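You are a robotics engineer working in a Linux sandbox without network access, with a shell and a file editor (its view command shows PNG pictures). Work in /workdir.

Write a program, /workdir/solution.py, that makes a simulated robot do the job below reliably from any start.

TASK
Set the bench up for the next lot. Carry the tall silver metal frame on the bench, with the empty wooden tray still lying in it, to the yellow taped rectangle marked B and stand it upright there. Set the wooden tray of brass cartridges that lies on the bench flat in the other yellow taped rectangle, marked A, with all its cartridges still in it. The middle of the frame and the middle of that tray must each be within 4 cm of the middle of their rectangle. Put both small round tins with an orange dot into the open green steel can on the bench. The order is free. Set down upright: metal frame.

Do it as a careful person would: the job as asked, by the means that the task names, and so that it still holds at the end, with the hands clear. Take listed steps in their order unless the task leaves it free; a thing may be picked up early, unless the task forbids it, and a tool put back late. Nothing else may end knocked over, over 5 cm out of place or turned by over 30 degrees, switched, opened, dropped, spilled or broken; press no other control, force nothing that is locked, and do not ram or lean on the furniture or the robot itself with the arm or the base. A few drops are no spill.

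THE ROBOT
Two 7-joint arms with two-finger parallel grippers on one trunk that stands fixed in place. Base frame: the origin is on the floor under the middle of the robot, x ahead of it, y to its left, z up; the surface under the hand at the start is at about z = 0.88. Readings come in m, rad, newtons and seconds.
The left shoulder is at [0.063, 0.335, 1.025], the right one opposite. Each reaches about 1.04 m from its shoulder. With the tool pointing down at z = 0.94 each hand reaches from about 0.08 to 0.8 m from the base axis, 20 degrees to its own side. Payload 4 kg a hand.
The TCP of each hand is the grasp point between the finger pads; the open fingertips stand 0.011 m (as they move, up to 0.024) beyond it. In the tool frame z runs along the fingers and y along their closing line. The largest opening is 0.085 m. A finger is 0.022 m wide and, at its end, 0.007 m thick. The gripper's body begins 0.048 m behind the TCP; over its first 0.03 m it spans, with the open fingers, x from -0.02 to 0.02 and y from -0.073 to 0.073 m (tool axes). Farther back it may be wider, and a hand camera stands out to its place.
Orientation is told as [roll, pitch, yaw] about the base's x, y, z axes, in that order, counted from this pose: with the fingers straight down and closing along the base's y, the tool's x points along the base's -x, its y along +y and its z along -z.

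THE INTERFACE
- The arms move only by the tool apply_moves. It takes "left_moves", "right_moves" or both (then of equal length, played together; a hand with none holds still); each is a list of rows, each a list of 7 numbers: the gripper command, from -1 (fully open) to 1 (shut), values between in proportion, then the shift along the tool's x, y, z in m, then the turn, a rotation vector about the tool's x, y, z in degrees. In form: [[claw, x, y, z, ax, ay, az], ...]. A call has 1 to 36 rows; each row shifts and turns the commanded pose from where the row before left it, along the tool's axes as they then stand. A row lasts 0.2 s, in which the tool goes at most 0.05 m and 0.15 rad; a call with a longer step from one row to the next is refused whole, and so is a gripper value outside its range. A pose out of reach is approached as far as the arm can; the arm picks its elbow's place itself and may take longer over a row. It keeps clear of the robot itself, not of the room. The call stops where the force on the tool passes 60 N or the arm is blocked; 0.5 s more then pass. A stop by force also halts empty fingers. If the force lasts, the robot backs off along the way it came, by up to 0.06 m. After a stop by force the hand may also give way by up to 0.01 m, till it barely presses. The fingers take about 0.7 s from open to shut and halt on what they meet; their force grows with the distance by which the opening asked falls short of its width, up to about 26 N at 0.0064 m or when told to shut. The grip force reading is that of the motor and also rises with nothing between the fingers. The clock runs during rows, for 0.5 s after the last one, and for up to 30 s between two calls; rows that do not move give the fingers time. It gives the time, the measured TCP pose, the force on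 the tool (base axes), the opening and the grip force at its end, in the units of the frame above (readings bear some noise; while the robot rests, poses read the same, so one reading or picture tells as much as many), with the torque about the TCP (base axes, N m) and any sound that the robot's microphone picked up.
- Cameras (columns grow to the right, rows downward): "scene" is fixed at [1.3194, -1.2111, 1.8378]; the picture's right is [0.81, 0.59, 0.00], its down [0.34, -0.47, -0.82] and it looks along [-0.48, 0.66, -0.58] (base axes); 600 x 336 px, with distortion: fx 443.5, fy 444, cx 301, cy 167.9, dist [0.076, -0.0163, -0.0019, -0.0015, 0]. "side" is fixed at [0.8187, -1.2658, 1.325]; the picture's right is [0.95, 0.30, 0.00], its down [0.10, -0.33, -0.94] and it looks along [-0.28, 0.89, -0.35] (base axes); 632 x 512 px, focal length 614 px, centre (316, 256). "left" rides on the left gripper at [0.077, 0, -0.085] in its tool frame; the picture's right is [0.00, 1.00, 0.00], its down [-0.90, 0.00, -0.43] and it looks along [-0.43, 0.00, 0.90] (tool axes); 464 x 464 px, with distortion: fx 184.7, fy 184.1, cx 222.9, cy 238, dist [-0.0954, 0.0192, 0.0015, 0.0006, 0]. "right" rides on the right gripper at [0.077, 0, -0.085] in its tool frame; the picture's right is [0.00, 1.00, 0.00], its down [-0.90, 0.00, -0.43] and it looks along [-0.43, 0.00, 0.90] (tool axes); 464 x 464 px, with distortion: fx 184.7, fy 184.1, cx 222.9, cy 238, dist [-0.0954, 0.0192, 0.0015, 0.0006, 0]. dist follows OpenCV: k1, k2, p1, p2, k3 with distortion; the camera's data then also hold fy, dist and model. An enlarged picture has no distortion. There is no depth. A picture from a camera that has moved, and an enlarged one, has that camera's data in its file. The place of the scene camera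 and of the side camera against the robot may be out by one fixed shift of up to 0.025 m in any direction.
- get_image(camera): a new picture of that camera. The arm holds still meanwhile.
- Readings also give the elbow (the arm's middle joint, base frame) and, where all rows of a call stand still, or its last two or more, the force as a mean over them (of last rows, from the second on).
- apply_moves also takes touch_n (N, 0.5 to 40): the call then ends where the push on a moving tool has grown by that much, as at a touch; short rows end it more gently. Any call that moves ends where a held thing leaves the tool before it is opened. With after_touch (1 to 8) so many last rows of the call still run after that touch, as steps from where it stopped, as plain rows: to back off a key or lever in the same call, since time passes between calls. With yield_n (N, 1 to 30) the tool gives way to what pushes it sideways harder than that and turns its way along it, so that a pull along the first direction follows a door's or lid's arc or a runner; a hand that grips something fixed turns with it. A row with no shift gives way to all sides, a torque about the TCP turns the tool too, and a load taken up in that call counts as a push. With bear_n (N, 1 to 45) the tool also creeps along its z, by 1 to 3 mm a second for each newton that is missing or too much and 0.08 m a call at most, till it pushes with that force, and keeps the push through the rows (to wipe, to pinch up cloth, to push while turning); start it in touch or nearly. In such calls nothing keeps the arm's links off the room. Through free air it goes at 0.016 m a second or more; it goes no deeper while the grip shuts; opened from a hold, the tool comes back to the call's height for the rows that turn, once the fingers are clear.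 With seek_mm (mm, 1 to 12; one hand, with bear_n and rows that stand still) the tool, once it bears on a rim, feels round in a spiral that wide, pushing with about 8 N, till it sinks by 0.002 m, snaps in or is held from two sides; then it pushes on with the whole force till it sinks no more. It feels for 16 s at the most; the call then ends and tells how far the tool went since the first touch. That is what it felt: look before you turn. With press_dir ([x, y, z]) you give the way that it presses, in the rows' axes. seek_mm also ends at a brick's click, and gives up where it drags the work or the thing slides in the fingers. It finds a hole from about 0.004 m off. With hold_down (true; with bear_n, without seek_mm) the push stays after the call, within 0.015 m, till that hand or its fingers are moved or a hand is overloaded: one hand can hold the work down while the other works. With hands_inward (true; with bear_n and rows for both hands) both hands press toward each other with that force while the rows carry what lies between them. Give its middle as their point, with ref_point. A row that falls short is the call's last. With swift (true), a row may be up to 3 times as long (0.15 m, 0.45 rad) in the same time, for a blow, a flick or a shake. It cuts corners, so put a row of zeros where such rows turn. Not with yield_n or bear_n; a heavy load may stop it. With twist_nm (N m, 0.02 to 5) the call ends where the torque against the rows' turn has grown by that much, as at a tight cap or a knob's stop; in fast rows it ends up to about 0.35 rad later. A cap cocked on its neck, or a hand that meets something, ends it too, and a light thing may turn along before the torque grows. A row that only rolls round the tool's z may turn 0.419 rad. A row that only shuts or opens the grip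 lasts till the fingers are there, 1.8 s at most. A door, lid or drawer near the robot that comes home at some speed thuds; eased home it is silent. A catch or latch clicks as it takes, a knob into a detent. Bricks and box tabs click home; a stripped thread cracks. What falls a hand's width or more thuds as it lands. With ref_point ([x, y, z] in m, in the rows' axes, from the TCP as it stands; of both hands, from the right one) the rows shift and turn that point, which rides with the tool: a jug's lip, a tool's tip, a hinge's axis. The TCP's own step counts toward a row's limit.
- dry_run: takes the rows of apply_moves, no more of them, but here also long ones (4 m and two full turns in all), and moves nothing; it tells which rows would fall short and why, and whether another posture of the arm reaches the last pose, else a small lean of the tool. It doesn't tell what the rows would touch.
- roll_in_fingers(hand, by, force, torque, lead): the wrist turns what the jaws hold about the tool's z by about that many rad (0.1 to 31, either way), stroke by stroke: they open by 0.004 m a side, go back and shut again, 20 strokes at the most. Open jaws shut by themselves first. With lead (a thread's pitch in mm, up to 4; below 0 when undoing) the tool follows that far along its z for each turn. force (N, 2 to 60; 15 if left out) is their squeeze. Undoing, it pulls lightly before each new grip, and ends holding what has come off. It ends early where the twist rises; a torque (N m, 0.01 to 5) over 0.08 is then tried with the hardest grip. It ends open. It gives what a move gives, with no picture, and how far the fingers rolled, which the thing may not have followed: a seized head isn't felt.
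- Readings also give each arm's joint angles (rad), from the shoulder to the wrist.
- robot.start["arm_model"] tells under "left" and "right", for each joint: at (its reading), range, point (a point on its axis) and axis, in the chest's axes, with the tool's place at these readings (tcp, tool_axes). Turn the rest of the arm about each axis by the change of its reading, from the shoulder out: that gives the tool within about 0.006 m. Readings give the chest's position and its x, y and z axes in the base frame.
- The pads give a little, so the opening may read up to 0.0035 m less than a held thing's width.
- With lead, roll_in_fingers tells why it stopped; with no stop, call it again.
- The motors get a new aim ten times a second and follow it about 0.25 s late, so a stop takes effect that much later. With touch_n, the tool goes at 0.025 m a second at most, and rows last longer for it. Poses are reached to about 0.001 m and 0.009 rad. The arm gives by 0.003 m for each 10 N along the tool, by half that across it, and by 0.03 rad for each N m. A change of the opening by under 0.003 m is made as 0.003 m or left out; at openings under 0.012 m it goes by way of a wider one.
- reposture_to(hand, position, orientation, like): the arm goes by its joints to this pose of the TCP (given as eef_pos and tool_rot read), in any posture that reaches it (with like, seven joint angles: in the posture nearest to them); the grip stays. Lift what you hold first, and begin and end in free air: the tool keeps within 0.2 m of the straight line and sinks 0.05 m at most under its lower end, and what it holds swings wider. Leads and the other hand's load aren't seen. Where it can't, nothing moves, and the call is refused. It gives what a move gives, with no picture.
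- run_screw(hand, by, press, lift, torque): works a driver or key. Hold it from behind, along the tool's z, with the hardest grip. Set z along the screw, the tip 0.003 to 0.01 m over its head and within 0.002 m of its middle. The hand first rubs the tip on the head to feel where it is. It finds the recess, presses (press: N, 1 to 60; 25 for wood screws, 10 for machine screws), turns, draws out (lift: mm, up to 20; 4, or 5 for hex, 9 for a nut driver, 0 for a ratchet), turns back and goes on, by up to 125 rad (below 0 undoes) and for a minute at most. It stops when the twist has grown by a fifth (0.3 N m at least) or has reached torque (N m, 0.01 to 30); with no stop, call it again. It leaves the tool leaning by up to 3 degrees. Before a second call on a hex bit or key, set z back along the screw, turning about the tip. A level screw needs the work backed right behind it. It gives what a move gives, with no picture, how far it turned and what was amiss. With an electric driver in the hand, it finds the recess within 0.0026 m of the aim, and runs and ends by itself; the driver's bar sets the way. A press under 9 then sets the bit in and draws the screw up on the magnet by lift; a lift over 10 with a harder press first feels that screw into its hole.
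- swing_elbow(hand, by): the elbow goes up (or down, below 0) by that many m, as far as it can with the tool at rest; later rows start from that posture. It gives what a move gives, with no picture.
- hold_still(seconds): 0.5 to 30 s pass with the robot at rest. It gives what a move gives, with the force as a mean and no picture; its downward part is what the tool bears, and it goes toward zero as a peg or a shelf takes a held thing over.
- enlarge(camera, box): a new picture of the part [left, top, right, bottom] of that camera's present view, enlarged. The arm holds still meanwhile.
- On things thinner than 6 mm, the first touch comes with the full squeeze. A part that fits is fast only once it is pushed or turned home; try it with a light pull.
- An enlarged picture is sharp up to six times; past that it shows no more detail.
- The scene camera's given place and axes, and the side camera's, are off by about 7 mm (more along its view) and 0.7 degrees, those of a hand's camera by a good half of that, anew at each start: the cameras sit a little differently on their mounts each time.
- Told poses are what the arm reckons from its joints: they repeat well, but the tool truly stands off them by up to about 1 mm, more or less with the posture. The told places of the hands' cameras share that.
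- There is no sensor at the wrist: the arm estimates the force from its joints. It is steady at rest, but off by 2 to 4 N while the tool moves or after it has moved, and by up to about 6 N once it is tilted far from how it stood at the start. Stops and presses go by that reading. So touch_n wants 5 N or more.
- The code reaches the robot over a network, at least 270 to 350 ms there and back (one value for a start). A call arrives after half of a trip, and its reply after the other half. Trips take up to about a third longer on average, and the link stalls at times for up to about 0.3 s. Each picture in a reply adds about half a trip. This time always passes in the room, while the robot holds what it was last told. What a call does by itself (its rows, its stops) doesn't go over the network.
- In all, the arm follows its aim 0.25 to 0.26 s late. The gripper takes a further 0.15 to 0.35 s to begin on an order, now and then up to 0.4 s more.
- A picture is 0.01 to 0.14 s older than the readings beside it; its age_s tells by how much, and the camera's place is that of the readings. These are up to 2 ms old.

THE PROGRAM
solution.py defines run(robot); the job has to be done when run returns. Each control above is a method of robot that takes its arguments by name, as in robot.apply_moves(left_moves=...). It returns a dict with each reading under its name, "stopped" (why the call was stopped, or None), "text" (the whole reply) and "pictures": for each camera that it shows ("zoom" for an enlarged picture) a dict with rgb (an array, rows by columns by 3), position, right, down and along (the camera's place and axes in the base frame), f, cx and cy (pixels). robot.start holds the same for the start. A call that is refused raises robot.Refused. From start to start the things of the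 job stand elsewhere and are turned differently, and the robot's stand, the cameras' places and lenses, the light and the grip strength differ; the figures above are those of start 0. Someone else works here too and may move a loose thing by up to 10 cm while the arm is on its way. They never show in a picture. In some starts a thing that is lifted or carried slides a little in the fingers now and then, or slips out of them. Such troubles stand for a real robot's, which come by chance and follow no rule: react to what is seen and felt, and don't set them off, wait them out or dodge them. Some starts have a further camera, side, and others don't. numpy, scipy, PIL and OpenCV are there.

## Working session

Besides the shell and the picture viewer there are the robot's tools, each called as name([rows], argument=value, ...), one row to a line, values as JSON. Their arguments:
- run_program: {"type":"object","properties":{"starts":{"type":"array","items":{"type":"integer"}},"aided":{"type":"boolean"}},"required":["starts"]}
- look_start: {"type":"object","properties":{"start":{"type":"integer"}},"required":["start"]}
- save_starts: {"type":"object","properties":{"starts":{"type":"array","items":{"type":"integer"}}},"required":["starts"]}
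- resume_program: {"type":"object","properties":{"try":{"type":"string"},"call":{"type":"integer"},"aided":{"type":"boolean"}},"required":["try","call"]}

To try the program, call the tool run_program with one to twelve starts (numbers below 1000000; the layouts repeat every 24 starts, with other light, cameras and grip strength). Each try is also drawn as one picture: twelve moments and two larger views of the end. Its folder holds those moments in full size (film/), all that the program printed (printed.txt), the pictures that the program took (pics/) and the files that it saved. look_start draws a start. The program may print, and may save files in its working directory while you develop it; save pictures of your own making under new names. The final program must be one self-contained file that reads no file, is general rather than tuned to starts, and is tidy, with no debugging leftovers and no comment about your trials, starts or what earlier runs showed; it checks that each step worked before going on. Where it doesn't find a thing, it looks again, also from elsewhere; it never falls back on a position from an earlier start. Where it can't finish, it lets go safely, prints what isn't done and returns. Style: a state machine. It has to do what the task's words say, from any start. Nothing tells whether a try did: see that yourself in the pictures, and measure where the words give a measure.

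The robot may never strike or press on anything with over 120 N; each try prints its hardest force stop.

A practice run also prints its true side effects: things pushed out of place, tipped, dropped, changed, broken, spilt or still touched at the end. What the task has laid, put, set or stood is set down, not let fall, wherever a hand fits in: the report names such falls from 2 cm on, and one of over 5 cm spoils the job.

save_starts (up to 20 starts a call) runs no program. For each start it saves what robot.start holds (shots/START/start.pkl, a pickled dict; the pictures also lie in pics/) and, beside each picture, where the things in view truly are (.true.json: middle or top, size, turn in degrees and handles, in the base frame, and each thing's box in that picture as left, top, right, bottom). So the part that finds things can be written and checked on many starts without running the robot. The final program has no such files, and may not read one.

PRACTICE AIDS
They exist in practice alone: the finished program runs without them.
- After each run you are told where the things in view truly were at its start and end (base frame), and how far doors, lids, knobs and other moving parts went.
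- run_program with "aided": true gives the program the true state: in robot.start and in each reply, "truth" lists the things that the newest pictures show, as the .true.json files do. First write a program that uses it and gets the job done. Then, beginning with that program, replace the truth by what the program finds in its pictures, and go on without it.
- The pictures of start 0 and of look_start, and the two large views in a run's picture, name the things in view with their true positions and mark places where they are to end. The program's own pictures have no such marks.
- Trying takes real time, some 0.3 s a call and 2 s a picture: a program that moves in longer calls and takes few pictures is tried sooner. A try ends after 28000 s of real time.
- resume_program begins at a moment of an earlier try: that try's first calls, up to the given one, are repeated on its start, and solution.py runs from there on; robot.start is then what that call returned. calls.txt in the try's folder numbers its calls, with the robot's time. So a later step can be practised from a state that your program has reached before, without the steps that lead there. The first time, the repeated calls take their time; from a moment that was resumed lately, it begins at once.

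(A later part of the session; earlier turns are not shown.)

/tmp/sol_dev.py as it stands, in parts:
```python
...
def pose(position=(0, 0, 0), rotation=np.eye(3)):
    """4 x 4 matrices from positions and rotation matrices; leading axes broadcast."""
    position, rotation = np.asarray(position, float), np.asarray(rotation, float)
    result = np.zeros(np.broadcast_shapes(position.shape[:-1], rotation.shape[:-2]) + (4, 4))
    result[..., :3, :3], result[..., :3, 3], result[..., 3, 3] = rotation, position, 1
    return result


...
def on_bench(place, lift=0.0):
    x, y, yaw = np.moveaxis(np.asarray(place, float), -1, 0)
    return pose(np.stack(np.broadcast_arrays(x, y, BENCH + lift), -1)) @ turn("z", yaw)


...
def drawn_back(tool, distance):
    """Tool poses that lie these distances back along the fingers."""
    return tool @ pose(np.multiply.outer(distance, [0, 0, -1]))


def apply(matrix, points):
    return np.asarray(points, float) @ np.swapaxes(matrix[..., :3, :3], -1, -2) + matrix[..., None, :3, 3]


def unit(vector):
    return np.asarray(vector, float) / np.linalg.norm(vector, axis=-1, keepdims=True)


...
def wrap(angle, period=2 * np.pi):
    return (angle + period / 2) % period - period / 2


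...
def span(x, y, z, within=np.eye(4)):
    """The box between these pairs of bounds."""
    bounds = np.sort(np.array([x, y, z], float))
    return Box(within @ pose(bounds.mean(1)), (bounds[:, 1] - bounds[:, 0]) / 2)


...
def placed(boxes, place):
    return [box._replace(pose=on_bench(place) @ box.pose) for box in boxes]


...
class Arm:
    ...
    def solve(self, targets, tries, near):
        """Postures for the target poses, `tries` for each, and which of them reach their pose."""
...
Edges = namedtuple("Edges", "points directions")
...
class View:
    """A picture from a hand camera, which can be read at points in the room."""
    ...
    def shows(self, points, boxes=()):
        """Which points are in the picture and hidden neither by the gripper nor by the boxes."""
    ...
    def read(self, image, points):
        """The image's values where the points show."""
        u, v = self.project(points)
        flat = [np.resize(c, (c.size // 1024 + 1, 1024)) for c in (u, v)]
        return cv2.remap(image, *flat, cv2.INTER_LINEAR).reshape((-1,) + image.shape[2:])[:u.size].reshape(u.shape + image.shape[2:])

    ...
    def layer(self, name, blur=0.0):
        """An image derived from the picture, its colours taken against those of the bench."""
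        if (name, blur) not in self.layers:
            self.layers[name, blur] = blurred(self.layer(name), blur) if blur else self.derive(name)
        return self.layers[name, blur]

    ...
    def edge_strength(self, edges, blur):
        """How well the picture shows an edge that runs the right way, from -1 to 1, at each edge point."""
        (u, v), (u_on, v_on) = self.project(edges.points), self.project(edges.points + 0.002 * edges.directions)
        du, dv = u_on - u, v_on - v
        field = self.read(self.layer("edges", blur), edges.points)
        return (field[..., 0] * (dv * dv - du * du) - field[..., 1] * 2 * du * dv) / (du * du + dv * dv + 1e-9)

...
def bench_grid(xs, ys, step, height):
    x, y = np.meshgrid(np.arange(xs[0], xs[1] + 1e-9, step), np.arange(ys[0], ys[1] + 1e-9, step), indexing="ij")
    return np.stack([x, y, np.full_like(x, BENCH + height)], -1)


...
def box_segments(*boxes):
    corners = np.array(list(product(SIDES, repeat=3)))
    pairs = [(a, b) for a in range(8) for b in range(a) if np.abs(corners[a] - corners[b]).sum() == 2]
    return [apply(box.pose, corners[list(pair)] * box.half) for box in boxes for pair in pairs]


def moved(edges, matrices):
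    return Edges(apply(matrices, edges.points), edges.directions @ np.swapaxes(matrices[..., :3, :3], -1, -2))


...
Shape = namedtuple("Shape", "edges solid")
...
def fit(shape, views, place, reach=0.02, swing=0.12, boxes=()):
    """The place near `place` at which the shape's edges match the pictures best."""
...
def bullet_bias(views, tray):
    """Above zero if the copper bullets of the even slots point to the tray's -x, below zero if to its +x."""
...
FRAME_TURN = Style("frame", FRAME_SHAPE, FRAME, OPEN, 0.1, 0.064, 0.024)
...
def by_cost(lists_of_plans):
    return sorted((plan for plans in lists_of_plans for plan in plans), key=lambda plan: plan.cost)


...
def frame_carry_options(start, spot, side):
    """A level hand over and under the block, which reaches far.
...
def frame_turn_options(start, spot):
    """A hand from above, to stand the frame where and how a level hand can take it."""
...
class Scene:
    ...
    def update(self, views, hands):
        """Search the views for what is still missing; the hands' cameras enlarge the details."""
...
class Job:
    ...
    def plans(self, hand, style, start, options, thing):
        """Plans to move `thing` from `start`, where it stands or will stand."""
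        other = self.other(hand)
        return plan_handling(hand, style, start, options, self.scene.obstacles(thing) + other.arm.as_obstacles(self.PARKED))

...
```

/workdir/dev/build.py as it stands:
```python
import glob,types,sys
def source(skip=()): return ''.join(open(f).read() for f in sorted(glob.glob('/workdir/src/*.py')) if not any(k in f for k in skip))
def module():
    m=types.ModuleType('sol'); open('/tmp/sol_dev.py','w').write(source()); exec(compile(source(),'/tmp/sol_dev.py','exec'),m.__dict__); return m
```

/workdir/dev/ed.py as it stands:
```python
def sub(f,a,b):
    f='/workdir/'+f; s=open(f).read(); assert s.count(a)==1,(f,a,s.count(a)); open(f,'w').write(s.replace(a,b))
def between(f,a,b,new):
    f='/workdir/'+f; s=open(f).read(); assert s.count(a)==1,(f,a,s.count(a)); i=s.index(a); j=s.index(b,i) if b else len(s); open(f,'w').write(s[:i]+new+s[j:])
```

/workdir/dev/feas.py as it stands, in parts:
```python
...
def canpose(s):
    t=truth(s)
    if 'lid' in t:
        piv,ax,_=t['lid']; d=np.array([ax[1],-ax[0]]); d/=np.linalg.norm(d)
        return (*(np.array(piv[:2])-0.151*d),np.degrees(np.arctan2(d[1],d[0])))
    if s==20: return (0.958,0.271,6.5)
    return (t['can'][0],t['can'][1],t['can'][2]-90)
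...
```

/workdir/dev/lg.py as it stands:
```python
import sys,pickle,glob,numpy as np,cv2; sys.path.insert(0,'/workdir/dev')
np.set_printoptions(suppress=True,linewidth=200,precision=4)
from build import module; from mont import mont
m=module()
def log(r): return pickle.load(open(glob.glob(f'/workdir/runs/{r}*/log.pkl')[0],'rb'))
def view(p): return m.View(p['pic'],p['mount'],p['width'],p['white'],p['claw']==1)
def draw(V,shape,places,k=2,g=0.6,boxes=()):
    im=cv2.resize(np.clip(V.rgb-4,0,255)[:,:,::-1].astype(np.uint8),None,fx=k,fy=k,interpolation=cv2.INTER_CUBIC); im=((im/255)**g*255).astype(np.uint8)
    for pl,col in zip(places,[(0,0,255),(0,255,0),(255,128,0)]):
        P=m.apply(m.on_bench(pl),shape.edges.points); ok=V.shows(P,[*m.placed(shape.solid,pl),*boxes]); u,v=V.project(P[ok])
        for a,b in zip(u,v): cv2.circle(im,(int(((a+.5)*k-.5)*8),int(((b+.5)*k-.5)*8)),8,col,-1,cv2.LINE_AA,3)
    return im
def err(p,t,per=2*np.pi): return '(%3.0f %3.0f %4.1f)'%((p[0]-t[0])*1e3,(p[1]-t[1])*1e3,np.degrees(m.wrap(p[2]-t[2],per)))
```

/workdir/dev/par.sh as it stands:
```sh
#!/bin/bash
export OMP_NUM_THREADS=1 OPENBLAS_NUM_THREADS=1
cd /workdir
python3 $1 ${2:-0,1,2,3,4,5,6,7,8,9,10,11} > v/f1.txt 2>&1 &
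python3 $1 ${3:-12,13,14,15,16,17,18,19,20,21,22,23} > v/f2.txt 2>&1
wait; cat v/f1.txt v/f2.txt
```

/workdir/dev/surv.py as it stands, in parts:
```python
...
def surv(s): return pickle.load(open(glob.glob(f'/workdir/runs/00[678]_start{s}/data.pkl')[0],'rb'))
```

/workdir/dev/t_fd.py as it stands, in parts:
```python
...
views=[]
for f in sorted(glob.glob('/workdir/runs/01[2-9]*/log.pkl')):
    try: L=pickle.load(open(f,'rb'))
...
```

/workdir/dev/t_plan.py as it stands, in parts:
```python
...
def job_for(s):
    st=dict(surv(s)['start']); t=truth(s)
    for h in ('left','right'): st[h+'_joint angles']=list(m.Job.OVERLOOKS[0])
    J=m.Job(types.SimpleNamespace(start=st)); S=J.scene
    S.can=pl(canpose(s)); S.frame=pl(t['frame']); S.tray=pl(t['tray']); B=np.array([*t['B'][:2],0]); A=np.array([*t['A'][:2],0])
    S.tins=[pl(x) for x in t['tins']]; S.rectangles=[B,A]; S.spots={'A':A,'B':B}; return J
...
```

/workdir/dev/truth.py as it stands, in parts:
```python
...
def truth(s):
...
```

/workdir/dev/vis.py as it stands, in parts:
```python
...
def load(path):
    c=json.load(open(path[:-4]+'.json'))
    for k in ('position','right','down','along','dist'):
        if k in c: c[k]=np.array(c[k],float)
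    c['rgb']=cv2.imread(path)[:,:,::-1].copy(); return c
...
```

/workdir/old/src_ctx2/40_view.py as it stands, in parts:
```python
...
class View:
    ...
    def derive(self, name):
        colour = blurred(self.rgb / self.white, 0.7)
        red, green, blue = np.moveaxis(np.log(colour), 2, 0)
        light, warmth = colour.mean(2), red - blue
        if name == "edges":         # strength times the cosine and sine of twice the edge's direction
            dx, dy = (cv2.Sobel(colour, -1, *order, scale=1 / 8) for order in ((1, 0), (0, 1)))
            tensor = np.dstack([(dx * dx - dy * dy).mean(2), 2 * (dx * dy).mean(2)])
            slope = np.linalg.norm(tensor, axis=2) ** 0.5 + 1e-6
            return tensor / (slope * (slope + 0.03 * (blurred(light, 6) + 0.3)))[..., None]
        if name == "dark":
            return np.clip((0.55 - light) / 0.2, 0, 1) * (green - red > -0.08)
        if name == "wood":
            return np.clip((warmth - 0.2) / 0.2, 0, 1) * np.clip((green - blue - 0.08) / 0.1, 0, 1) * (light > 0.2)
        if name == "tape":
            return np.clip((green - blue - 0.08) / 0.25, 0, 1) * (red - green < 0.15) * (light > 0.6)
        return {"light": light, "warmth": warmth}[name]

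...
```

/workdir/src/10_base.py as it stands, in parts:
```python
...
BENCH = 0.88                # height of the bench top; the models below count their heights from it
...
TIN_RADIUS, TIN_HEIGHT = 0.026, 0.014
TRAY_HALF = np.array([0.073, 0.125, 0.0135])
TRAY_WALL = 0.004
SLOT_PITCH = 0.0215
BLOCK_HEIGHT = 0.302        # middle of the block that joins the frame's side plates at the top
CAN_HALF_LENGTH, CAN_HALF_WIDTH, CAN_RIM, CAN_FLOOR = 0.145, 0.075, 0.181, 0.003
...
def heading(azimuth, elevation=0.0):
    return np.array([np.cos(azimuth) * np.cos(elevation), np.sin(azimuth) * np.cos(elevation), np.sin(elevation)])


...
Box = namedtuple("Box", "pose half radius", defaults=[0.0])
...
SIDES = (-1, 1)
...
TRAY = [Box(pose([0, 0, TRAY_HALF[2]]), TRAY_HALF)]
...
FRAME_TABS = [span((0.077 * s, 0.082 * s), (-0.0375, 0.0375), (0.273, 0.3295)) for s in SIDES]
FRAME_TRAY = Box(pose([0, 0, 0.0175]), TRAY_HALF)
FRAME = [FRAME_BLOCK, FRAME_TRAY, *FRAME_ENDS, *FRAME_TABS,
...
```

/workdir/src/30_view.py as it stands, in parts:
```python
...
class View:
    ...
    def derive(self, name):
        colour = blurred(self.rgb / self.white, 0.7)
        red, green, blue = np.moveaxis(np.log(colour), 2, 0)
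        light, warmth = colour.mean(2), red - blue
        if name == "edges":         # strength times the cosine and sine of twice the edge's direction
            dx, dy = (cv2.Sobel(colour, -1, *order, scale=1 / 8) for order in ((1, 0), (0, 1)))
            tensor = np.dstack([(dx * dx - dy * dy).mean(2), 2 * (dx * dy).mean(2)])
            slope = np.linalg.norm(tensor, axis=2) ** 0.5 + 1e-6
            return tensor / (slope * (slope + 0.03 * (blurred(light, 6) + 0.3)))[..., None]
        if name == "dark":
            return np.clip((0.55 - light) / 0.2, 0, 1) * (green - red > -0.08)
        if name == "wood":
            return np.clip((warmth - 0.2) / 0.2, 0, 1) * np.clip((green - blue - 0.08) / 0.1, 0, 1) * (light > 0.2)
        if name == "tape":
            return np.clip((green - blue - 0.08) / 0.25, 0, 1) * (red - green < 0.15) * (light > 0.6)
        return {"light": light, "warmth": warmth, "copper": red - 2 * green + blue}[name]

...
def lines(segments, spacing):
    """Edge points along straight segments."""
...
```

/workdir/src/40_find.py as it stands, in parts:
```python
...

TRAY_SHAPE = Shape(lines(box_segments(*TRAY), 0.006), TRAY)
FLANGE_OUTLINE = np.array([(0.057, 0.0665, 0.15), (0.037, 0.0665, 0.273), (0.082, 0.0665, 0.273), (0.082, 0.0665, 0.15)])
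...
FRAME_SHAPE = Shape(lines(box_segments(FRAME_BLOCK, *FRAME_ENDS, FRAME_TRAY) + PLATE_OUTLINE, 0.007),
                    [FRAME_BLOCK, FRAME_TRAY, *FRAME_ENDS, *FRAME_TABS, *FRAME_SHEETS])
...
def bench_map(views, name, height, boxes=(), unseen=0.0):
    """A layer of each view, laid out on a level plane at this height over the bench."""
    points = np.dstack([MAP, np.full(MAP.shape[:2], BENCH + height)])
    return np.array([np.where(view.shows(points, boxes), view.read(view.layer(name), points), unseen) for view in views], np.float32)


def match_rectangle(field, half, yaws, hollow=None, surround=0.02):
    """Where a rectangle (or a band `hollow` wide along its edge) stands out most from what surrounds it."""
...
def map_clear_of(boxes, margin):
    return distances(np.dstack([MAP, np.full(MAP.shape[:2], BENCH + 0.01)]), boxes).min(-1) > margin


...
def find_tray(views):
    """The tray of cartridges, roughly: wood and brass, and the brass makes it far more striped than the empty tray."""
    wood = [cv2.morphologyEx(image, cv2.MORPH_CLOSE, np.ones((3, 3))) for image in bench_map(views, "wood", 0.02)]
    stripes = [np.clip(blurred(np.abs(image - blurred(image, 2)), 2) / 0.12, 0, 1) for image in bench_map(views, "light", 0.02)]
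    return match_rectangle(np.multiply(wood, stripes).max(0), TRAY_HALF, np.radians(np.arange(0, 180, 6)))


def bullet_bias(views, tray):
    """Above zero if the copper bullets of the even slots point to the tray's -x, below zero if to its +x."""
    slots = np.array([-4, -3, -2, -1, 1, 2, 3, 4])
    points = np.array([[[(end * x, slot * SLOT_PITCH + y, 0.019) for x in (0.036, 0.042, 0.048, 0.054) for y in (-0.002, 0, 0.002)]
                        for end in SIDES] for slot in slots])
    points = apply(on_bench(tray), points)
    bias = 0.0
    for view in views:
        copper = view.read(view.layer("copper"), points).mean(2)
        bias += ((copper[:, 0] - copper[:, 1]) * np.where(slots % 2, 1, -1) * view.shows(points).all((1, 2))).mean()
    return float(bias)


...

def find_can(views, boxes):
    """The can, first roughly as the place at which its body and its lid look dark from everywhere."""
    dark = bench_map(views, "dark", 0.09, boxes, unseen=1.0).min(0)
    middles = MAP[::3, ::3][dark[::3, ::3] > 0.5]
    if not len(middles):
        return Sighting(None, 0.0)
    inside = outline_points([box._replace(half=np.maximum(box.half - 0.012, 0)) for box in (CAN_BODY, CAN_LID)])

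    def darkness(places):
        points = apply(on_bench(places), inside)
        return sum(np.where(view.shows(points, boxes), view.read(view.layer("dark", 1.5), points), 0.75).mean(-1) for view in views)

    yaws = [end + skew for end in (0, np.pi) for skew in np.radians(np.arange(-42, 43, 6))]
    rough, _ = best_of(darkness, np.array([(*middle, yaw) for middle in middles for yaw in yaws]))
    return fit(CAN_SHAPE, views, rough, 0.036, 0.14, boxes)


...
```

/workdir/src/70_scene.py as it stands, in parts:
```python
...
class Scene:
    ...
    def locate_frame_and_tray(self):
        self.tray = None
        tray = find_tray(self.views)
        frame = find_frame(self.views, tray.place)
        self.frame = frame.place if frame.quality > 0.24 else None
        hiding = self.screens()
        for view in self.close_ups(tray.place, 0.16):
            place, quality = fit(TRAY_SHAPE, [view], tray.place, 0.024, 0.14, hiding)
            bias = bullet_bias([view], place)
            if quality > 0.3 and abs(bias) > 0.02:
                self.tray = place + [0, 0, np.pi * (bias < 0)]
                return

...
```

View /workdir/v/b.png

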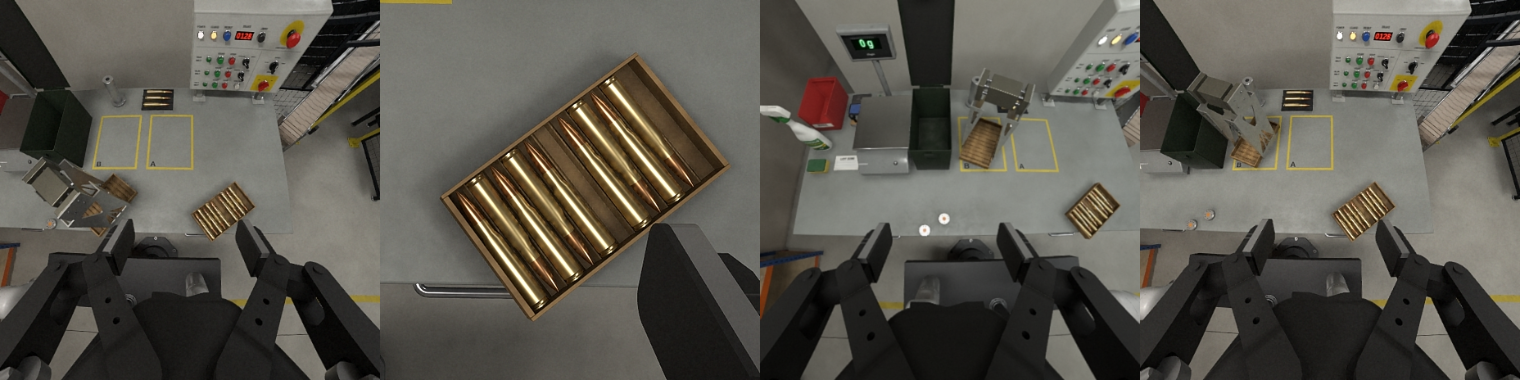

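```bash
cd /workdir; cat > /tmp/t.py <<'E'
import sys; sys.path.insert(0,'/workdir/dev')
from lg import *; from truth import *
M=pickle.load(open('/workdir/dev/mounts.pkl','rb'))
print({k:(type(v),len(v)) for k,v in surv(3).items()}, [(v[0],v[1]['rgb'].shape) for v in surv(3)['views']])
ims=[]
for s in range(24):
    d=surv(s); t=truth(s)['tray']; V=m.View(d['views'][1][1],M[s,'right'],0.085); t=np.array([t[0],t[1],np.radians(t[2])])
    g=m.bench_grid((-0.08,0.08),(-0.135,0.135),0.0012,0.02-m.BENCH)
    ims.append(np.clip(V.read(V.rgb,m.apply(m.on_bench(t),g)),0,255).astype(np.uint8)[...,::-1])
cv2.imwrite('/workdir/v/b.png',np.vstack([np.hstack(ims[k:k+6]) for k in range(0,24,6)]))
E
python3 /tmp/t.py
```

```text
{'start': (<class 'dict'>, 24), 'views': (<class 'list'>, 5), 'truth': (<class 'list'>, 7)} [('left', (464, 464, 3)), ('right', (464, 464, 3)), ('scene', (336, 600, 3)), ('left', (464, 464, 3)), ('right', (464, 464, 3))]
```

View /workdir/v/b.png

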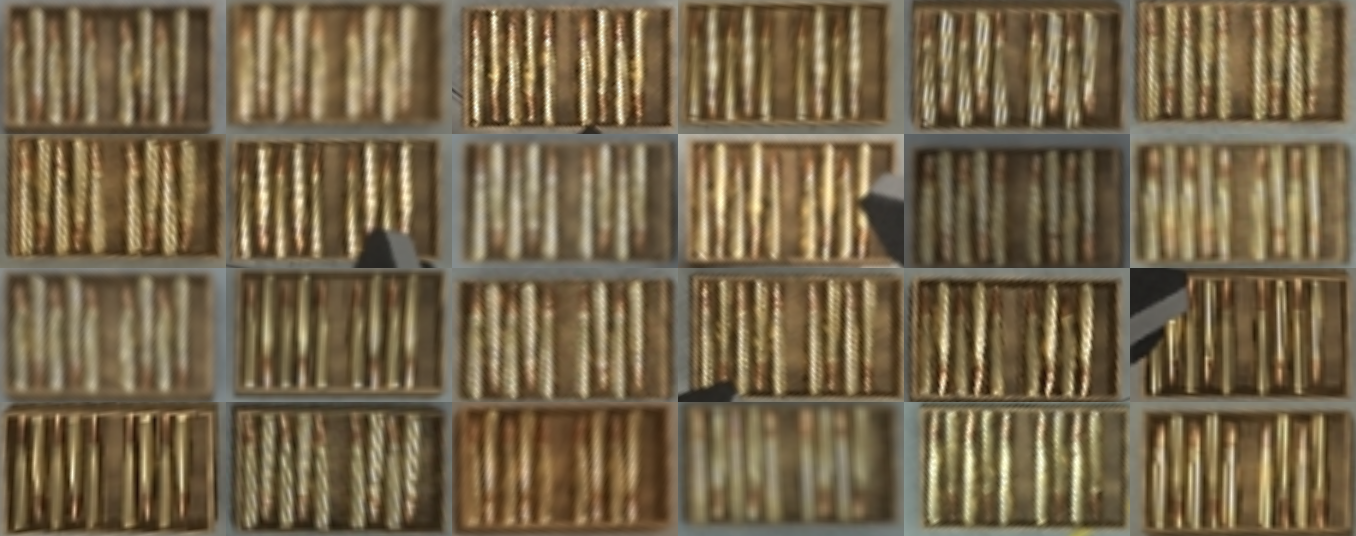

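```bash
cd /workdir; cat > dev/t_td.py <<'E'
from lg import *
import glob
use=[]
for f in sorted(glob.glob('/workdir/runs/01[2-9]*/log.pkl')):
    L=pickle.load(open(f,'rb'))
    if not isinstance(L,dict) or 'pics' not in L: continue
    for p in L['pics']:
        if isinstance(p,dict) and p.get('style') and p['style'][0]=='tray' and p['state']=='grasp': use.append((view(p),p['truth']['tray'][0]))
print(len(use))
P=dict(hx=0.073,hy=0.125,z1=0.027,ix=0.069,iy=0.121,z0=0.004)
def shape(g):
    b=m.span((-g['hx'],g['hx']),(-g['hy'],g['hy']),(0,g['z1']))
    seg=m.box_segments(b)
    for s in m.SIDES: seg+=[[(g['ix']*s,-g['iy'],g['z1']),(g['ix']*s,g['iy'],g['z1'])],[(-g['ix'],g['iy']*s,g['z1']),(g['ix'],g['iy']*s,g['z1'])]]
    pts=[];dirs=[]
    for a,c in np.array(seg,float):
        n=20; pts.append(a+np.outer((np.arange(n)+.5)/n,c-a)); dirs.append(np.tile(m.unit(c-a),(n,1)))
    return m.Shape(m.Edges(np.concatenate(pts),np.concatenate(dirs)),[b])
def score(P,blur,masks,off):
    sh=shape(P); t=0
    for (V,tr),ok in zip(use,masks):
        e=m.moved(sh.edges,m.on_bench(tr)@m.pose([*off,0])); t+=V.edge_strength(m.Edges(e.points[ok],e.directions[ok]),blur).sum()
    return t/sum(k.sum() for k in masks)
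off=np.zeros(2)
for blur in (1,0.5,0,0):
    sh=shape(P); masks=[V.shows(m.apply(m.on_bench(tr),sh.edges.points),m.placed(sh.solid,tr)) for V,tr in use]
    for k in P:
        c=[(score({**P,k:P[k]+d},blur,masks,off),P[k]+d) for d in np.arange(-4,5)*0.0004]; P[k]=max(c)[1]
    print(blur,round(max(c)[0],3),{k:round(float(v),4) for k,v in P.items()})
for V,tr in use:
    for sh in (m.TRAY_SHAPE,shape(P)):
        s=m.fit(sh,[V],tr+[0.004,0.004,0.02],0.02,0.1); print(err(s.place,tr),'%.2f'%s.quality,end=' ')
    print()
E
python3 dev/t_td.py; cat > /tmp/t.py <<'E'
import sys; sys.path.insert(0,'/workdir/dev')
from lg import *; from truth import *
M=pickle.load(open('/workdir/dev/mounts.pkl','rb'))
def cue(V,t):
    g=np.array([[[(x,e*5*0.0215+y,0.022) for x in np.linspace(-0.035,0.035,15)] for y in np.linspace(-0.009,0.005,8)*e] for e in (-1,1)])
    P=m.apply(m.on_bench(t),g); ok=V.shows(P).all(); l=V.read(V.layer('light'),P).mean(2).max(1)
    c=np.log(V.read(V.rgb/V.white,P).mean(2)); r=(c[...,0]-c[...,1]).min(1)
    return ok,np.log(l[0]/l[1]),r[1]-r[0]
for s in range(24):
    d=surv(s); t=truth(s)['tray']; t=np.array([t[0],t[1],np.radians(t[2])]); out=''
    for k,h in enumerate(('left','right')):
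        V=m.View(d['views'][k][1],M[s,h],0.085); f=m.fit(m.TRAY_SHAPE,[V],t,0.016,0.08)
        out+=' | %s %.2f %d %5.2f %5.2f %6.3f'%(err(f.place,t),f.quality,*cue(V,f.place),m.bullet_bias([V],f.place))
    print(s,out)
E
python3 /tmp/t.py
```

```text
3
1 0.527 {'hx': 0.0734, 'hy': 0.1246, 'z1': 0.0254, 'ix': 0.0698, 'iy': 0.1202, 'z0': 0.0056}
0.5 0.597 {'hx': 0.0734, 'hy': 0.1258, 'z1': 0.0242, 'ix': 0.0694, 'iy': 0.121, 'z0': 0.0072}
0 0.629 {'hx': 0.0738, 'hy': 0.1266, 'z1': 0.0234, 'ix': 0.0694, 'iy': 0.1214, 'z0': 0.0088}
0 0.631 {'hx': 0.0738, 'hy': 0.127, 'z1': 0.023, 'ix': 0.0698, 'iy': 0.1218, 'z0': 0.0104}
( -2   5  0.1) 0.58 (  0   0  0.1) 0.61 
(  3   8 -0.2) 0.60 ( -0   0  0.2) 0.65 
( -0   7  0.5) 0.56 ( -0  -1  0.3) 0.68 
0  | ( -0   3 -1.4) 0.44 0   inf   nan  0.017 | (  4   6 -0.8) 0.63 1  0.49  0.08  0.065
1  | ( 12   6  0.6) 0.61 1  0.60  0.08 -0.052 | (  1   3  0.4) 0.56 1  0.60  0.08 -0.004
2  | ( -4  10 -0.1) 0.69 1  0.92  0.13  0.069 | (  1  -1  0.0) 0.58 1  0.61  0.14  0.008
3  | ( -1   8  0.5) 0.65 1  0.76  0.16 -0.026 | (  1  10  0.3) 0.60 1  0.20  0.06  0.008
4  | ( -2  16 -0.6) 0.67 1  0.53  0.12  0.016 | ( -3   1  0.2) 0.65 1  0.28  0.06 -0.002
5  | (  1  11  0.8) 0.67 1  0.46  0.07 -0.004 | ( -2  10 -0.3) 0.61 0  0.31  0.07  0.077
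6  | ( -8  10  0.3) 0.71 1  0.47  0.06  0.027 | (  3   6 -0.6) 0.60 1  0.49  0.10  0.048
7  | ( -1  10  0.3) 0.58 1  1.06  0.14 -0.061 | ( -1   6  1.2) 0.58 0  0.50  0.08  0.001
8  | (  3   5  0.8) 0.34 1 -0.16  0.17  0.002 | ( -3   4  0.5) 0.53 1  0.55  0.10  0.011
9  | ( -1  -1 -2.7) 0.26 1  0.41 -0.09  0.057 | ( -6  -1  0.8) 0.57 0  0.66 -0.07 -0.003
10  | ( -9  15 -1.2) 0.24 1 -0.30  0.16  0.010 | ( -0  10  0.0) 0.55 1  0.21  0.07  0.088
11  | ( -0  -1  0.1) 0.73 1  0.43  0.13  0.043 | (  2   4 -0.1) 0.56 1  0.27  0.09  0.067
12  | (  1  -0 -0.6) 0.39 1 -0.12  0.16  0.013 | (  1   3 -0.1) 0.60 1  0.24  0.09  0.026
13  | ( -7   6  0.0) 0.67 1  0.47  0.06  0.070 | (  1   2 -0.7) 0.64 1  0.29  0.05  0.117
14  | ( -1  -4  0.9) 0.34 1  0.30 -0.08  0.042 | (  3   5  0.3) 0.58 1  0.36  0.12  0.023
15  | ( 18 -10  6.9) 0.14 1  0.85  0.02 -0.017 | (  2  -1 -0.4) 0.60 0  0.38  0.09  0.004
16  | ( -4  11 -1.4) 0.27 1  0.62  0.25  0.036 | ( -5   9 -0.4) 0.66 1  0.23  0.03  0.018
17  | ( 10  -1  0.3) 0.48 1  0.39  0.12 -0.025 | ( -1   2  0.0) 0.73 0 -0.04  0.15  0.049
18  | ( -8  16  0.7) 0.66 1  0.23  0.07  0.056 | ( -1  -0 -0.1) 0.71 1  0.18  0.09  0.110
19  | ( -4   4 -0.7) 0.74 1  0.67  0.08  0.005 | ( -3   0 -0.1) 0.66 1  0.25  0.03  0.099
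20  | ( -9   9  0.3) 0.64 1  0.84  0.12 -0.018 | ( -1   1  0.8) 0.64 1  0.43  0.09  0.097
21  | ( -8  11  0.3) 0.64 1  0.65  0.06  0.006 | (  1   7  0.4) 0.57 1  0.53  0.06  0.062
22  | ( -5  10  0.0) 0.43 1  0.38 -0.05  0.079 | ( -1   7  0.3) 0.64 1  0.74  0.09  0.041
23  | (-13  12  0.3) 0.47 1  0.17  0.06 -0.042 | (-10   6  0.4) 0.67 1  0.51  0.12  0.076/tmp/t.py:7: RuntimeWarning: divide by zero encountered in log
  c=np.log(V.read(V.rgb/V.white,P).mean(2)); r=(c[...,0]-c[...,1]).min(1)
/tmp/t.py:7: RuntimeWarning: invalid value encountered in subtract
  c=np.log(V.read(V.rgb/V.white,P).mean(2)); r=(c[...,0]-c[...,1]).min(1)
/tmp/t.py:8: RuntimeWarning: divide by zero encountered in scalar divide
  return ok,np.log(l[0]/l[1]),r[1]-r[0]
```

```bash
cd /workdir; python3 - <<'E'
s=open('dev/t_td.py').read()
s=s.replace("print(len(use))","""for r,n in (('016_start1',9),('016_start1',39),('016_start1',66),('016_start2',9)):
    for p in log(r)['pics']:
        if p['n']==n and p['zoom']: use.append((view(p),p['truth']['tray'][0]))
print(len(use)); use0=list(use)""")
s=s.replace("for blur in (1,0.5,0,0):\n","P.update(z1=0.024,hy=0.126,ix=0.0695,iy=0.1215)\nfor blur in (0.5,0,0,0,0):\n    use=use[:3]+[(V,m.fit(shape(P),[V],tr,0.008,0.04).place) for V,tr in use[3:]]\n")
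s=s.replace("for V,tr in use:\n    for sh","for V,tr in use0:\n    for sh")
open('dev/t_td.py','w').write(s)
E
python3 dev/t_td.py
```

```text
7
0.5 0.62 {'hx': 0.0734, 'hy': 0.126, 'z1': 0.024, 'ix': 0.0695, 'iy': 0.1207, 'z0': 0.0056}
0 0.649 {'hx': 0.0734, 'hy': 0.126, 'z1': 0.024, 'ix': 0.0695, 'iy': 0.1203, 'z0': 0.0072}
0 0.649 {'hx': 0.0734, 'hy': 0.126, 'z1': 0.024, 'ix': 0.0695, 'iy': 0.1203, 'z0': 0.0088}
0 0.649 {'hx': 0.0734, 'hy': 0.126, 'z1': 0.024, 'ix': 0.0695, 'iy': 0.1203, 'z0': 0.0104}
0 0.649 {'hx': 0.0734, 'hy': 0.126, 'z1': 0.024, 'ix': 0.0695, 'iy': 0.1203, 'z0': 0.012}
( -2   5  0.1) 0.58 (  1  -0  0.1) 0.63 
(  3   8 -0.2) 0.60 (  1  -0  0.3) 0.65 
( -0   7  0.5) 0.56 (  1  -1  0.2) 0.69 
(-51 -51 -21.6) 0.00 (-51 -51 -21.6) 0.00 
(  4   4  0.5) 0.67 (  5   3  0.6) 0.64 
(  7   1  0.1) 0.69 (  9  -0 -0.0) 0.65 
(  1  -4  0.1) 0.72 (  1  -5  0.1) 0.73 
```

```bash
cd /workdir; cat > /tmp/e.py <<'E'
import sys; sys.path.insert(0,'/workdir/dev')
from ed import *
sub('src/10_base.py','TRAY_HALF = np.array([0.073, 0.125, 0.0135])','TRAY_HALF = np.array([0.0735, 0.1255, 0.012])')
sub('src/10_base.py','SLOT_PITCH = 0.0215\n','END_SLOT = 0.1075           # from the middle of the tray\n')
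sub('src/10_base.py','pose([0, 0, 0.0175]), TRAY_HALF','pose([0, 0, 0.017]), TRAY_HALF')
sub('src/40_find.py','TRAY_SHAPE = Shape(lines(box_segments(*TRAY), 0.006), TRAY)','''TRAY_MOUTH = Box(pose([0, 0, 2 * TRAY_HALF[2]]), np.array([TRAY_HALF[0] - TRAY_WALL, 0.1205, 1e-4]))
TRAY_SHAPE = Shape(lines(box_segments(*TRAY) + [edge for edge in box_segments(TRAY_MOUTH) if edge[:, 2].min() > 0.024], 0.006), TRAY)''')
between('src/40_find.py','def bullet_bias','def find_can','''def fuller_end(view, tray):
    """Above zero if the end slot at the tray's -y holds a cartridge and the other is empty; below zero the other way round.

    Brass has a bright streak along it, and is less red than wood.
    """
    strip = bench_grid((-0.035, 0.035), (END_SLOT - 0.009, END_SLOT + 0.005), 0.002, 0.021 - BENCH)
    points = apply(on_bench(tray), [strip * (1, end, 1) for end in SIDES])
    if view.shows(points).mean() < 0.9:
        return 0.0
    red, green, _ = np.moveaxis(np.log(view.read(view.rgb / view.white, points).mean(1) + 0.01), 2, 0)
    brass = green.max(1) + 2 * (green - red).max(1)
    return float(brass[0] - brass[1])


def find_frame(views, tray):
    """The frame, first roughly by what shows of the empty tray in it."""
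    wood = bench_map(views, "wood", 0.02).max(0) * map_clear_of(placed(TRAY, tray), 0.015)
    rough = match_rectangle(wood, TRAY_HALF, np.radians(np.arange(0, 180, 6))).place
    starts = [rough + [*(shift * heading(rough[2] + np.pi / 2)[:2]), 0] for shift in (0, -0.05, 0.05)]
    return max((fit(FRAME_SHAPE, views, start, 0.032, 0.25) for start in starts), key=lambda found: found.quality)


''')
sub('src/30_view.py','''return {"light": light, "warmth": warmth, "copper": red - 2 * green + blue}[name]''','''return {"light": light, "warmth": warmth}[name]''')
sub('src/70_scene.py','''            bias = bullet_bias([view], place)
            if quality > 0.3 and abs(bias) > 0.02:
                self.tray = place + [0, 0, np.pi * (bias < 0)]''','''            end = fuller_end(view, place)
            if quality > 0.3 and abs(end) > 0.12:
                self.tray = place + [0, 0, np.pi * (end < 0)]''')
E
python3 /tmp/e.py; cat > dev/t_find.py <<'E'
import sys,time; sys.path.insert(0,'/workdir/dev')
from lg import *; from truth import *; from feas import canpose
M=pickle.load(open('/workdir/dev/mounts.pkl','rb'))
def pl(p): return np.array([p[0],p[1],np.radians(p[2]) if len(p)>2 else 0])
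for s in map(int,sys.argv[1].split(',')):
    d=surv(s); t=truth(s); t0=time.time()
    V=[m.View(d['views'][k][1],M[s,h],0.085) for k,h in enumerate(('left','right'))]
    tr=m.find_tray(V); fr=m.find_frame(V,tr.place); f=m.fit(m.TRAY_SHAPE,V[1:],pl(t['tray']),0.016,0.1,m.placed(m.FRAME_HULL,fr.place))
    print('%2d'%s,'rough',err(tr.place,pl(t['tray']),np.pi),'tray',err(f.place,pl(t['tray'])),'%.2f end %.2f'%(f.quality,m.fuller_end(V[1],f.place)),'fr',err(fr.place,pl(t['frame']),np.pi),'%.2f'%fr.quality,'%.0fs'%(time.time()-t0),flush=True)
E
dev/par.sh dev/t_find.py
```

```text
 0 rough (  4   4 -2.0) tray (  5   6 -0.8) 0.58 end 0.74 fr (  0   1  0.8) 0.39 1s
 1 rough (  2  14  3.0) tray (  2   4  0.5) 0.52 end 0.76 fr (  3   4  0.0) 0.47 1s
 2 rough ( -7  18 -1.0) tray (  2  -2  0.3) 0.58 end 1.07 fr ( -1  -2 -0.6) 0.37 1s
 3 rough (  4  10 -1.0) tray (  3   8  0.3) 0.60 end 0.38 fr (  1   2 -0.2) 0.47 1s
 4 rough (  0  -3 -1.0) tray ( -1   1  0.3) 0.56 end 0.64 fr (  2   2 -0.1) 0.45 1s
 5 rough (  1   7  2.0) tray ( -1   9 -0.2) 0.57 end 0.00 fr ( -0   3  0.8) 0.40 1s
 6 rough ( -3   5  0.0) tray (  4   5 -0.7) 0.56 end 0.87 fr (  1   2 -0.2) 0.41 1s
 7 rough ( -3  18  2.0) tray (  1   4  1.6) 0.55 end 0.00 fr (  0   3 -0.2) 0.48 1s
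 8 rough ( -1   4  2.0) tray ( -2   4  0.3) 0.50 end 0.82 fr (  1   1 -0.8) 0.47 1s
 9 rough ( 19  20 -1.0) tray ( -4   1 -1.0) 0.53 end 0.00 fr ( -0  -0 -0.5) 0.47 1s
10 rough (  1  10 -2.0) tray (  0   9  0.0) 0.51 end 0.46 fr ( -2   4 -0.3) 0.39 1s
11 rough (  1 -10  3.0) tray (  3   3  0.1) 0.49 end 0.58 fr (  1  -0  0.3) 0.50 1s
12 rough (  1   0  3.0) tray (  4   3 -0.1) 0.54 end 0.52 fr ( -1  -0  0.3) 0.46 1s
13 rough (  0   2  0.0) tray (  2  -0  0.3) 0.61 end 0.54 fr ( -0  -0  0.2) 0.37 1s
14 rough (  4  -5  1.0) tray (  3   4  0.3) 0.51 end 0.73 fr ( -0   1  0.7) 0.45 1s
15 rough ( 10  -1 -5.0) tray (  5  -4 -0.9) 0.56 end 0.00 fr (  1  -2 -0.0) 0.45 1s
16 rough ( -7   6 -2.0) tray ( -3   6 -0.2) 0.65 end 0.43 fr ( -1   4  0.2) 0.41 1s
17 rough ( 11  -3 -5.0) tray (  2  -2  1.5) 0.65 end 0.00 fr (  4   1  0.0) 0.41 1s
18 rough ( -1  -6 -1.0) tray (  0  -3 -0.1) 0.64 end 0.63 fr ( -0   2 -0.3) 0.37 1s
19 rough ( -4  -2 -2.0) tray ( -2  -1 -0.2) 0.59 end 0.49 fr (  1  -1 -1.4) 0.47 1s
20 rough ( -1  -2 -2.0) tray ( -0   3  0.9) 0.60 end 0.69 fr ( -2   0 -0.7) 0.47 1s
21 rough ( -7   7  2.0) tray (  2   5  0.4) 0.55 end 0.70 fr (  0   2  0.5) 0.43 1s
22 rough ( -2   5 -1.0) tray (  0   8  0.2) 0.60 end 1.00 fr ( -0   3  0.3) 0.42 1s
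23 rough ( -4   3 -1.0) tray ( -9   5  0.3) 0.61 end 0.90 fr ( -2   1  0.3) 0.39 1s
```

```bash
cd /workdir; cat > /tmp/t.py <<'E'
import sys; sys.path.insert(0,'/workdir/dev')
from t_plan import *
for s in map(int,sys.argv[1].split(',')):
    J=job_for(s); S=J.scene; S.tins=[]; f=S.frame; B=S.spots['B']; print(s,'frame',f,'B',B,'can',S.can,'tray',S.tray)
    turns=m.by_cost(J.plans(h,m.FRAME_TURN,f,m.frame_turn_options(f,B),f) for h in J.hands)
    print(' turns',len(turns),{(p.hand.name[0],*np.round(p.option.goal,2).tolist()) for p in turns})
    for st in [(B[0]-b,B[1]-a) for b in (0.3,0.22) for a in (0.05,0.15,0.25,0.35)]:
        out=''
        for yaw in (-70,-50,-30,0,30,50,70):
            g=np.array([*st,np.radians(yaw)])
            P=m.by_cost(J.plans(h,m.FRAME_CARRY,g,m.frame_carry_options(g,B,h.side),f) for h in J.hands)
            out+=' %s%4.1f'%(P[0].hand.name[0],P[0].cost) if P else '     -'
        print('  ',np.round(st,2),out,flush=True)
E
dev/par.sh /tmp/t.py 10,21 16
```

```text
10 frame [ 0.494  -0.187  -1.2566] B [0.8  0.07 0.  ] can [ 0.8219  0.2665 -3.1116] tray [ 0.559  -0.465   1.2915]
 turns 0 set()
   [0.5  0.02]      -     - r 6.0     -     -     -     -
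   [ 0.5  -0.08]      -     - r 6.7     -     -     -     -
   [ 0.5  -0.18]      - r 7.6 r 7.2     -     -     -     -
   [ 0.5  -0.28]      - r 7.8     -     -     -     -     -
   [0.58 0.02]      - r 6.5 r 6.4     -     -     -     -
   [ 0.58 -0.08]      - r 6.1 r 6.4     -     -     -     -
   [ 0.58 -0.18]      - r 6.3     -     -     -     -     -
   [ 0.58 -0.28]  r 7.6 r 6.9     -     -     -     -     -
21 frame [ 0.44   -0.225   2.0246] B [0.8  0.07 0.  ] can [ 0.782   0.278  -0.1047] tray [ 0.762  -0.412  -1.6057]
 turns 0 set()
   [0.5  0.02]      -     - r 6.1     - l 4.7     -     -
   [ 0.5  -0.08]      -     - r 6.9 l 7.6 l 4.8     -     -
   [ 0.5  -0.18]      - r 7.7 r 7.4 l 6.6 l 5.0     -     -
   [ 0.5  -0.28]      - r 8.0     - l 6.2 l 5.1     -     -
   [0.58 0.02]      - r 6.6 r 6.5     - l 4.6 l 4.9     -
   [ 0.58 -0.08]      - r 6.2 r 6.6     - l 4.3     -     -
   [ 0.58 -0.18]      - r 6.4     - l 6.4 l 4.8     -     -
   [ 0.58 -0.28]  r 7.7 r 7.0     - l 7.7 l 5.4     -     -
16 frame [ 0.455  -0.157   1.4661] B [0.8  0.07 0.  ] can [ 0.7369  0.2782 -3.021 ] tray [ 0.467  -0.571   2.7576]
 turns 120 {('r', 0.46, -0.16, 0.7), ('r', 0.58, -0.18, 0.7), ('r', 0.5, 0.02, 0.7), ('r', 0.5, -0.18, 0.7), ('r', 0.5, -0.08, 0.7), ('r', 0.58, -0.08, 0.7)}
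   [0.5  0.02]      -     - r 4.9 r 6.7     -     -     -
   [ 0.5  -0.08]      -     - r 5.2     -     -     -     -
   [ 0.5  -0.18]      - r 6.0 r 6.0     -     -     -     -
   [ 0.5  -0.28]      - r 5.9 r 7.8     -     -     -     -
   [0.58 0.02]      - r 5.6 r 4.9     -     -     -     -
   [ 0.58 -0.08]      - r 5.1 r 4.9     -     -     -     -
   [ 0.58 -0.18]      - r 5.2 r 6.4     -     -     -     -
   [ 0.58 -0.28]  r 6.4 r 5.3     -     -     -     -     -
```

```bash
cd /workdir; cat > /tmp/t.py <<'E'
import sys; sys.path.insert(0,'/workdir/dev')
from t_plan import *
for s in map(int,sys.argv[1].split(',')):
  for so in (0.1,0.06):
    J=job_for(s); S=J.scene; S.tins=[]; f=S.frame; B=S.spots['B']
    st=m.FRAME_TURN._replace(standoff=so)
    for h in J.hands:
        O=m.frame_turn_options(f,B); G=np.unique(np.array([o.grip for o in O]).reshape(-1,16),axis=0).reshape(-1,4,4)
        q,ok=h.arm.solve(m.drawn_back(m.on_bench(f)@G,so),60,h.posture)
        turns=J.plans(h,st,f,O,f)
        print(s,so,h.name,'reach',ok.reshape(len(G),-1).sum(1),'turns',len(turns),sorted({tuple(np.round(p.option.goal,2).tolist()) for p in turns}))
E
dev/par.sh /tmp/t.py 10,21 16
```

```text
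10 0.1 left reach [0 0 0 0] turns 0 []
10 0.1 right reach [0 0 0 0] turns 0 []
10 0.06 left reach [ 0  0 20  0] turns 56 [(0.49, -0.19, -0.87), (0.49, -0.19, -0.52), (0.5, -0.18, -0.87), (0.5, -0.18, -0.52), (0.5, -0.08, -0.87), (0.5, -0.08, -0.52), (0.5, 0.02, -0.87), (0.5, 0.02, -0.52), (0.58, -0.08, -0.87), (0.58, -0.08, -0.52), (0.58, 0.02, -0.87), (0.58, 0.02, -0.52)]
10 0.06 right reach [0 0 0 0] turns 0 []
21 0.1 left reach [0 0 0 0] turns 0 []
21 0.1 right reach [0 0 0 0] turns 0 []
21 0.06 left reach [ 0 33  0  0] turns 120 [(0.44, -0.22, 2.27), (0.5, -0.18, 2.27), (0.5, -0.18, 2.62), (0.5, -0.08, 2.27), (0.5, -0.08, 2.62), (0.58, -0.08, 2.27)]
21 0.06 right reach [11 25  0  0] turns 120 [(0.44, -0.22, 2.27), (0.44, -0.22, 2.62), (0.5, -0.18, 2.27), (0.5, -0.18, 2.62), (0.5, -0.08, 2.62)]
16 0.1 left reach [0 0 0 0] turns 0 []
16 0.1 right reach [ 0  0 29  0] turns 120 [(0.46, -0.16, 0.7), (0.5, -0.18, 0.7), (0.5, -0.08, 0.7), (0.5, 0.02, 0.7), (0.58, -0.18, 0.7), (0.58, -0.08, 0.7)]
16 0.06 left reach [ 0 30  0  0] turns 120 [(0.46, -0.16, 2.27), (0.46, -0.16, 2.62), (0.5, -0.18, 2.27), (0.5, -0.18, 2.62), (0.5, -0.08, 2.27), (0.5, -0.08, 2.62), (0.5, 0.02, 2.27), (0.58, -0.08, 2.27)]
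16 0.06 right reach [ 0  0 37 29] turns 120 [(0.46, -0.16, 0.7), (0.5, -0.18, 0.7), (0.5, -0.08, 0.7), (0.58, -0.18, 0.7), (0.58, -0.08, 0.7)]
```

```bash
cd /workdir; cat > /tmp/t.py <<'E'
import sys; sys.path.insert(0,'/workdir/dev')
from t_plan import *
for s in range(24):
    t=truth(s); print(s,'B',t['B'][:2],'frame',t['frame'][:2],round(m.wrap(t['frame'][2],180)),'tray',t['tray'],'can',np.round(canpose(s),2),'tins',t['tins'])
E
python3 /tmp/t.py
```

```text
0 B (0.75, 0.02) frame (0.376, -0.264) 88 tray (0.466, -0.674, 122.0) can [0.87 0.21 4.  ] tins [(0.42, 0.379), (0.33, 0.29)]
1 B (0.8, 0.07) frame (0.515, 0.041) 30 tray (0.643, -0.529, -147.0) can [0.8  0.31 0.  ] tins [(0.476, 0.313), (0.555, 0.503)]
2 B (0.75, 0.07) frame (0.422, 0.072) 53 tray (0.402, -0.443, -143.0) can [0.75 0.31 0.  ] tins [(0.374, 0.261), (0.325, 0.344)]
3 B (0.8, 0.02) frame (0.543, 0.007) 71 tray (0.466, -0.415, -173.0) can [0.8  0.26 0.  ] tins [(0.408, 0.352), (0.561, 0.449)]
4 B (0.8, 0.07) frame (0.524, 0.021) 84 tray (0.615, -0.627, -83.0) can [0.8  0.31 0.  ] tins [(0.496, 0.243), (0.522, 0.411)]
5 B (0.75, 0.07) frame (0.429, 0.056) 46 tray (0.524, -0.532, -110.0) can [0.75 0.31 0.  ] tins [(0.494, 0.405), (0.367, 0.292)]
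6 B (0.8, 0.12) frame (0.495, 0.044) -16 tray (0.593, -0.445, -108.0) can [0.74 0.32 5.  ] tins [(0.508, 0.467), (0.495, 0.272)]
7 B (0.75, 0.07) frame (0.408, 0.055) 10 tray (0.398, -0.438, -170.0) can [  0.78   0.31 179.43] tins [(0.471, 0.345), (0.446, 0.456)]
8 B (0.8, 0.07) frame (0.424, -0.213) 4 tray (0.556, -0.474, 34.0) can [0.8  0.31 0.  ] tins [(0.61, 0.1), (0.462, 0.108)]
9 B (0.75, 0.07) frame (0.403, -0.196) 36 tray (0.416, -0.465, 133.0) can [0.75 0.31 0.  ] tins [(0.401, 0.065), (0.377, 0.362)]
10 B (0.8, 0.07) frame (0.494, -0.187) -72 tray (0.559, -0.465, 74.0) can [   0.82    0.27 -178.28] tins [(0.494, 0.134), (0.428, 0.491)]
11 B (0.8, 0.12) frame (0.533, 0.038) -28 tray (0.704, -0.395, 87.0) can [ 0.84  0.33 -4.  ] tins [(0.534, 0.415), (0.481, 0.178)]
12 B (0.85, 0.07) frame (0.537, -0.095) -54 tray (0.664, -0.56, 117.0) can [0.85 0.31 0.  ] tins [(0.622, 0.419), (0.445, 0.448)]
13 B (0.8, 0.12) frame (0.425, 0.117) 47 tray (0.59, -0.437, 180.0) can [ 0.79  0.34 -5.  ] tins [(0.4, 0.416), (0.486, 0.594)]
14 B (0.8, 0.12) frame (0.448, -0.08) -16 tray (0.666, -0.47, 59.0) can [0.8  0.36 0.  ] tins [(0.434, 0.213), (0.433, 0.493)]
15 B (0.75, 0.02) frame (0.402, -0.192) -37 tray (0.465, -0.504, -121.0) can [0.75 0.26 0.  ] tins [(0.337, 0.012), (0.478, 0.136)]
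16 B (0.8, 0.07) frame (0.455, -0.157) 84 tray (0.467, -0.571, 158.0) can [   0.74    0.28 -173.09] tins [(0.48, 0.164), (0.547, 0.484)]
17 B (0.75, 0.07) frame (0.441, -0.105) 1 tray (0.419, -0.582, -91.0) can [ 0.81  0.26 -2.  ] tins [(0.475, 0.09), (0.472, 0.408)]
18 B (0.85, 0.07) frame (0.627, 0.074) 5 tray (0.716, -0.564, -5.0) can [0.85 0.31 0.  ] tins [(0.466, 0.059), (0.603, 0.456)]
19 B (0.8, 0.07) frame (0.49, -0.019) 46 tray (0.594, -0.608, -100.0) can [  0.85   0.29 174.86] tins [(0.476, 0.182), (0.524, 0.283)]
20 B (0.85, 0.07) frame (0.641, 0.088) 9 tray (0.706, -0.588, -166.0) can [0.96 0.27 6.5 ] tins [(0.445, 0.003), (0.512, 0.37)]
21 B (0.8, 0.07) frame (0.44, -0.225) -64 tray (0.762, -0.412, -92.0) can [ 0.78  0.28 -6.  ] tins [(0.518, 0.105), (0.574, 0.188)]
22 B (0.8, 0.07) frame (0.458, 0.061) 68 tray (0.537, -0.315, -29.0) can [0.8  0.31 0.  ] tins [(0.562, 0.238), (0.501, 0.546)]
23 B (0.75, 0.07) frame (0.519, -0.111) -6 tray (0.569, -0.568, 91.0) can [ 0.85  0.28 -1.  ] tins [(0.482, 0.166), (0.367, 0.378)]
```

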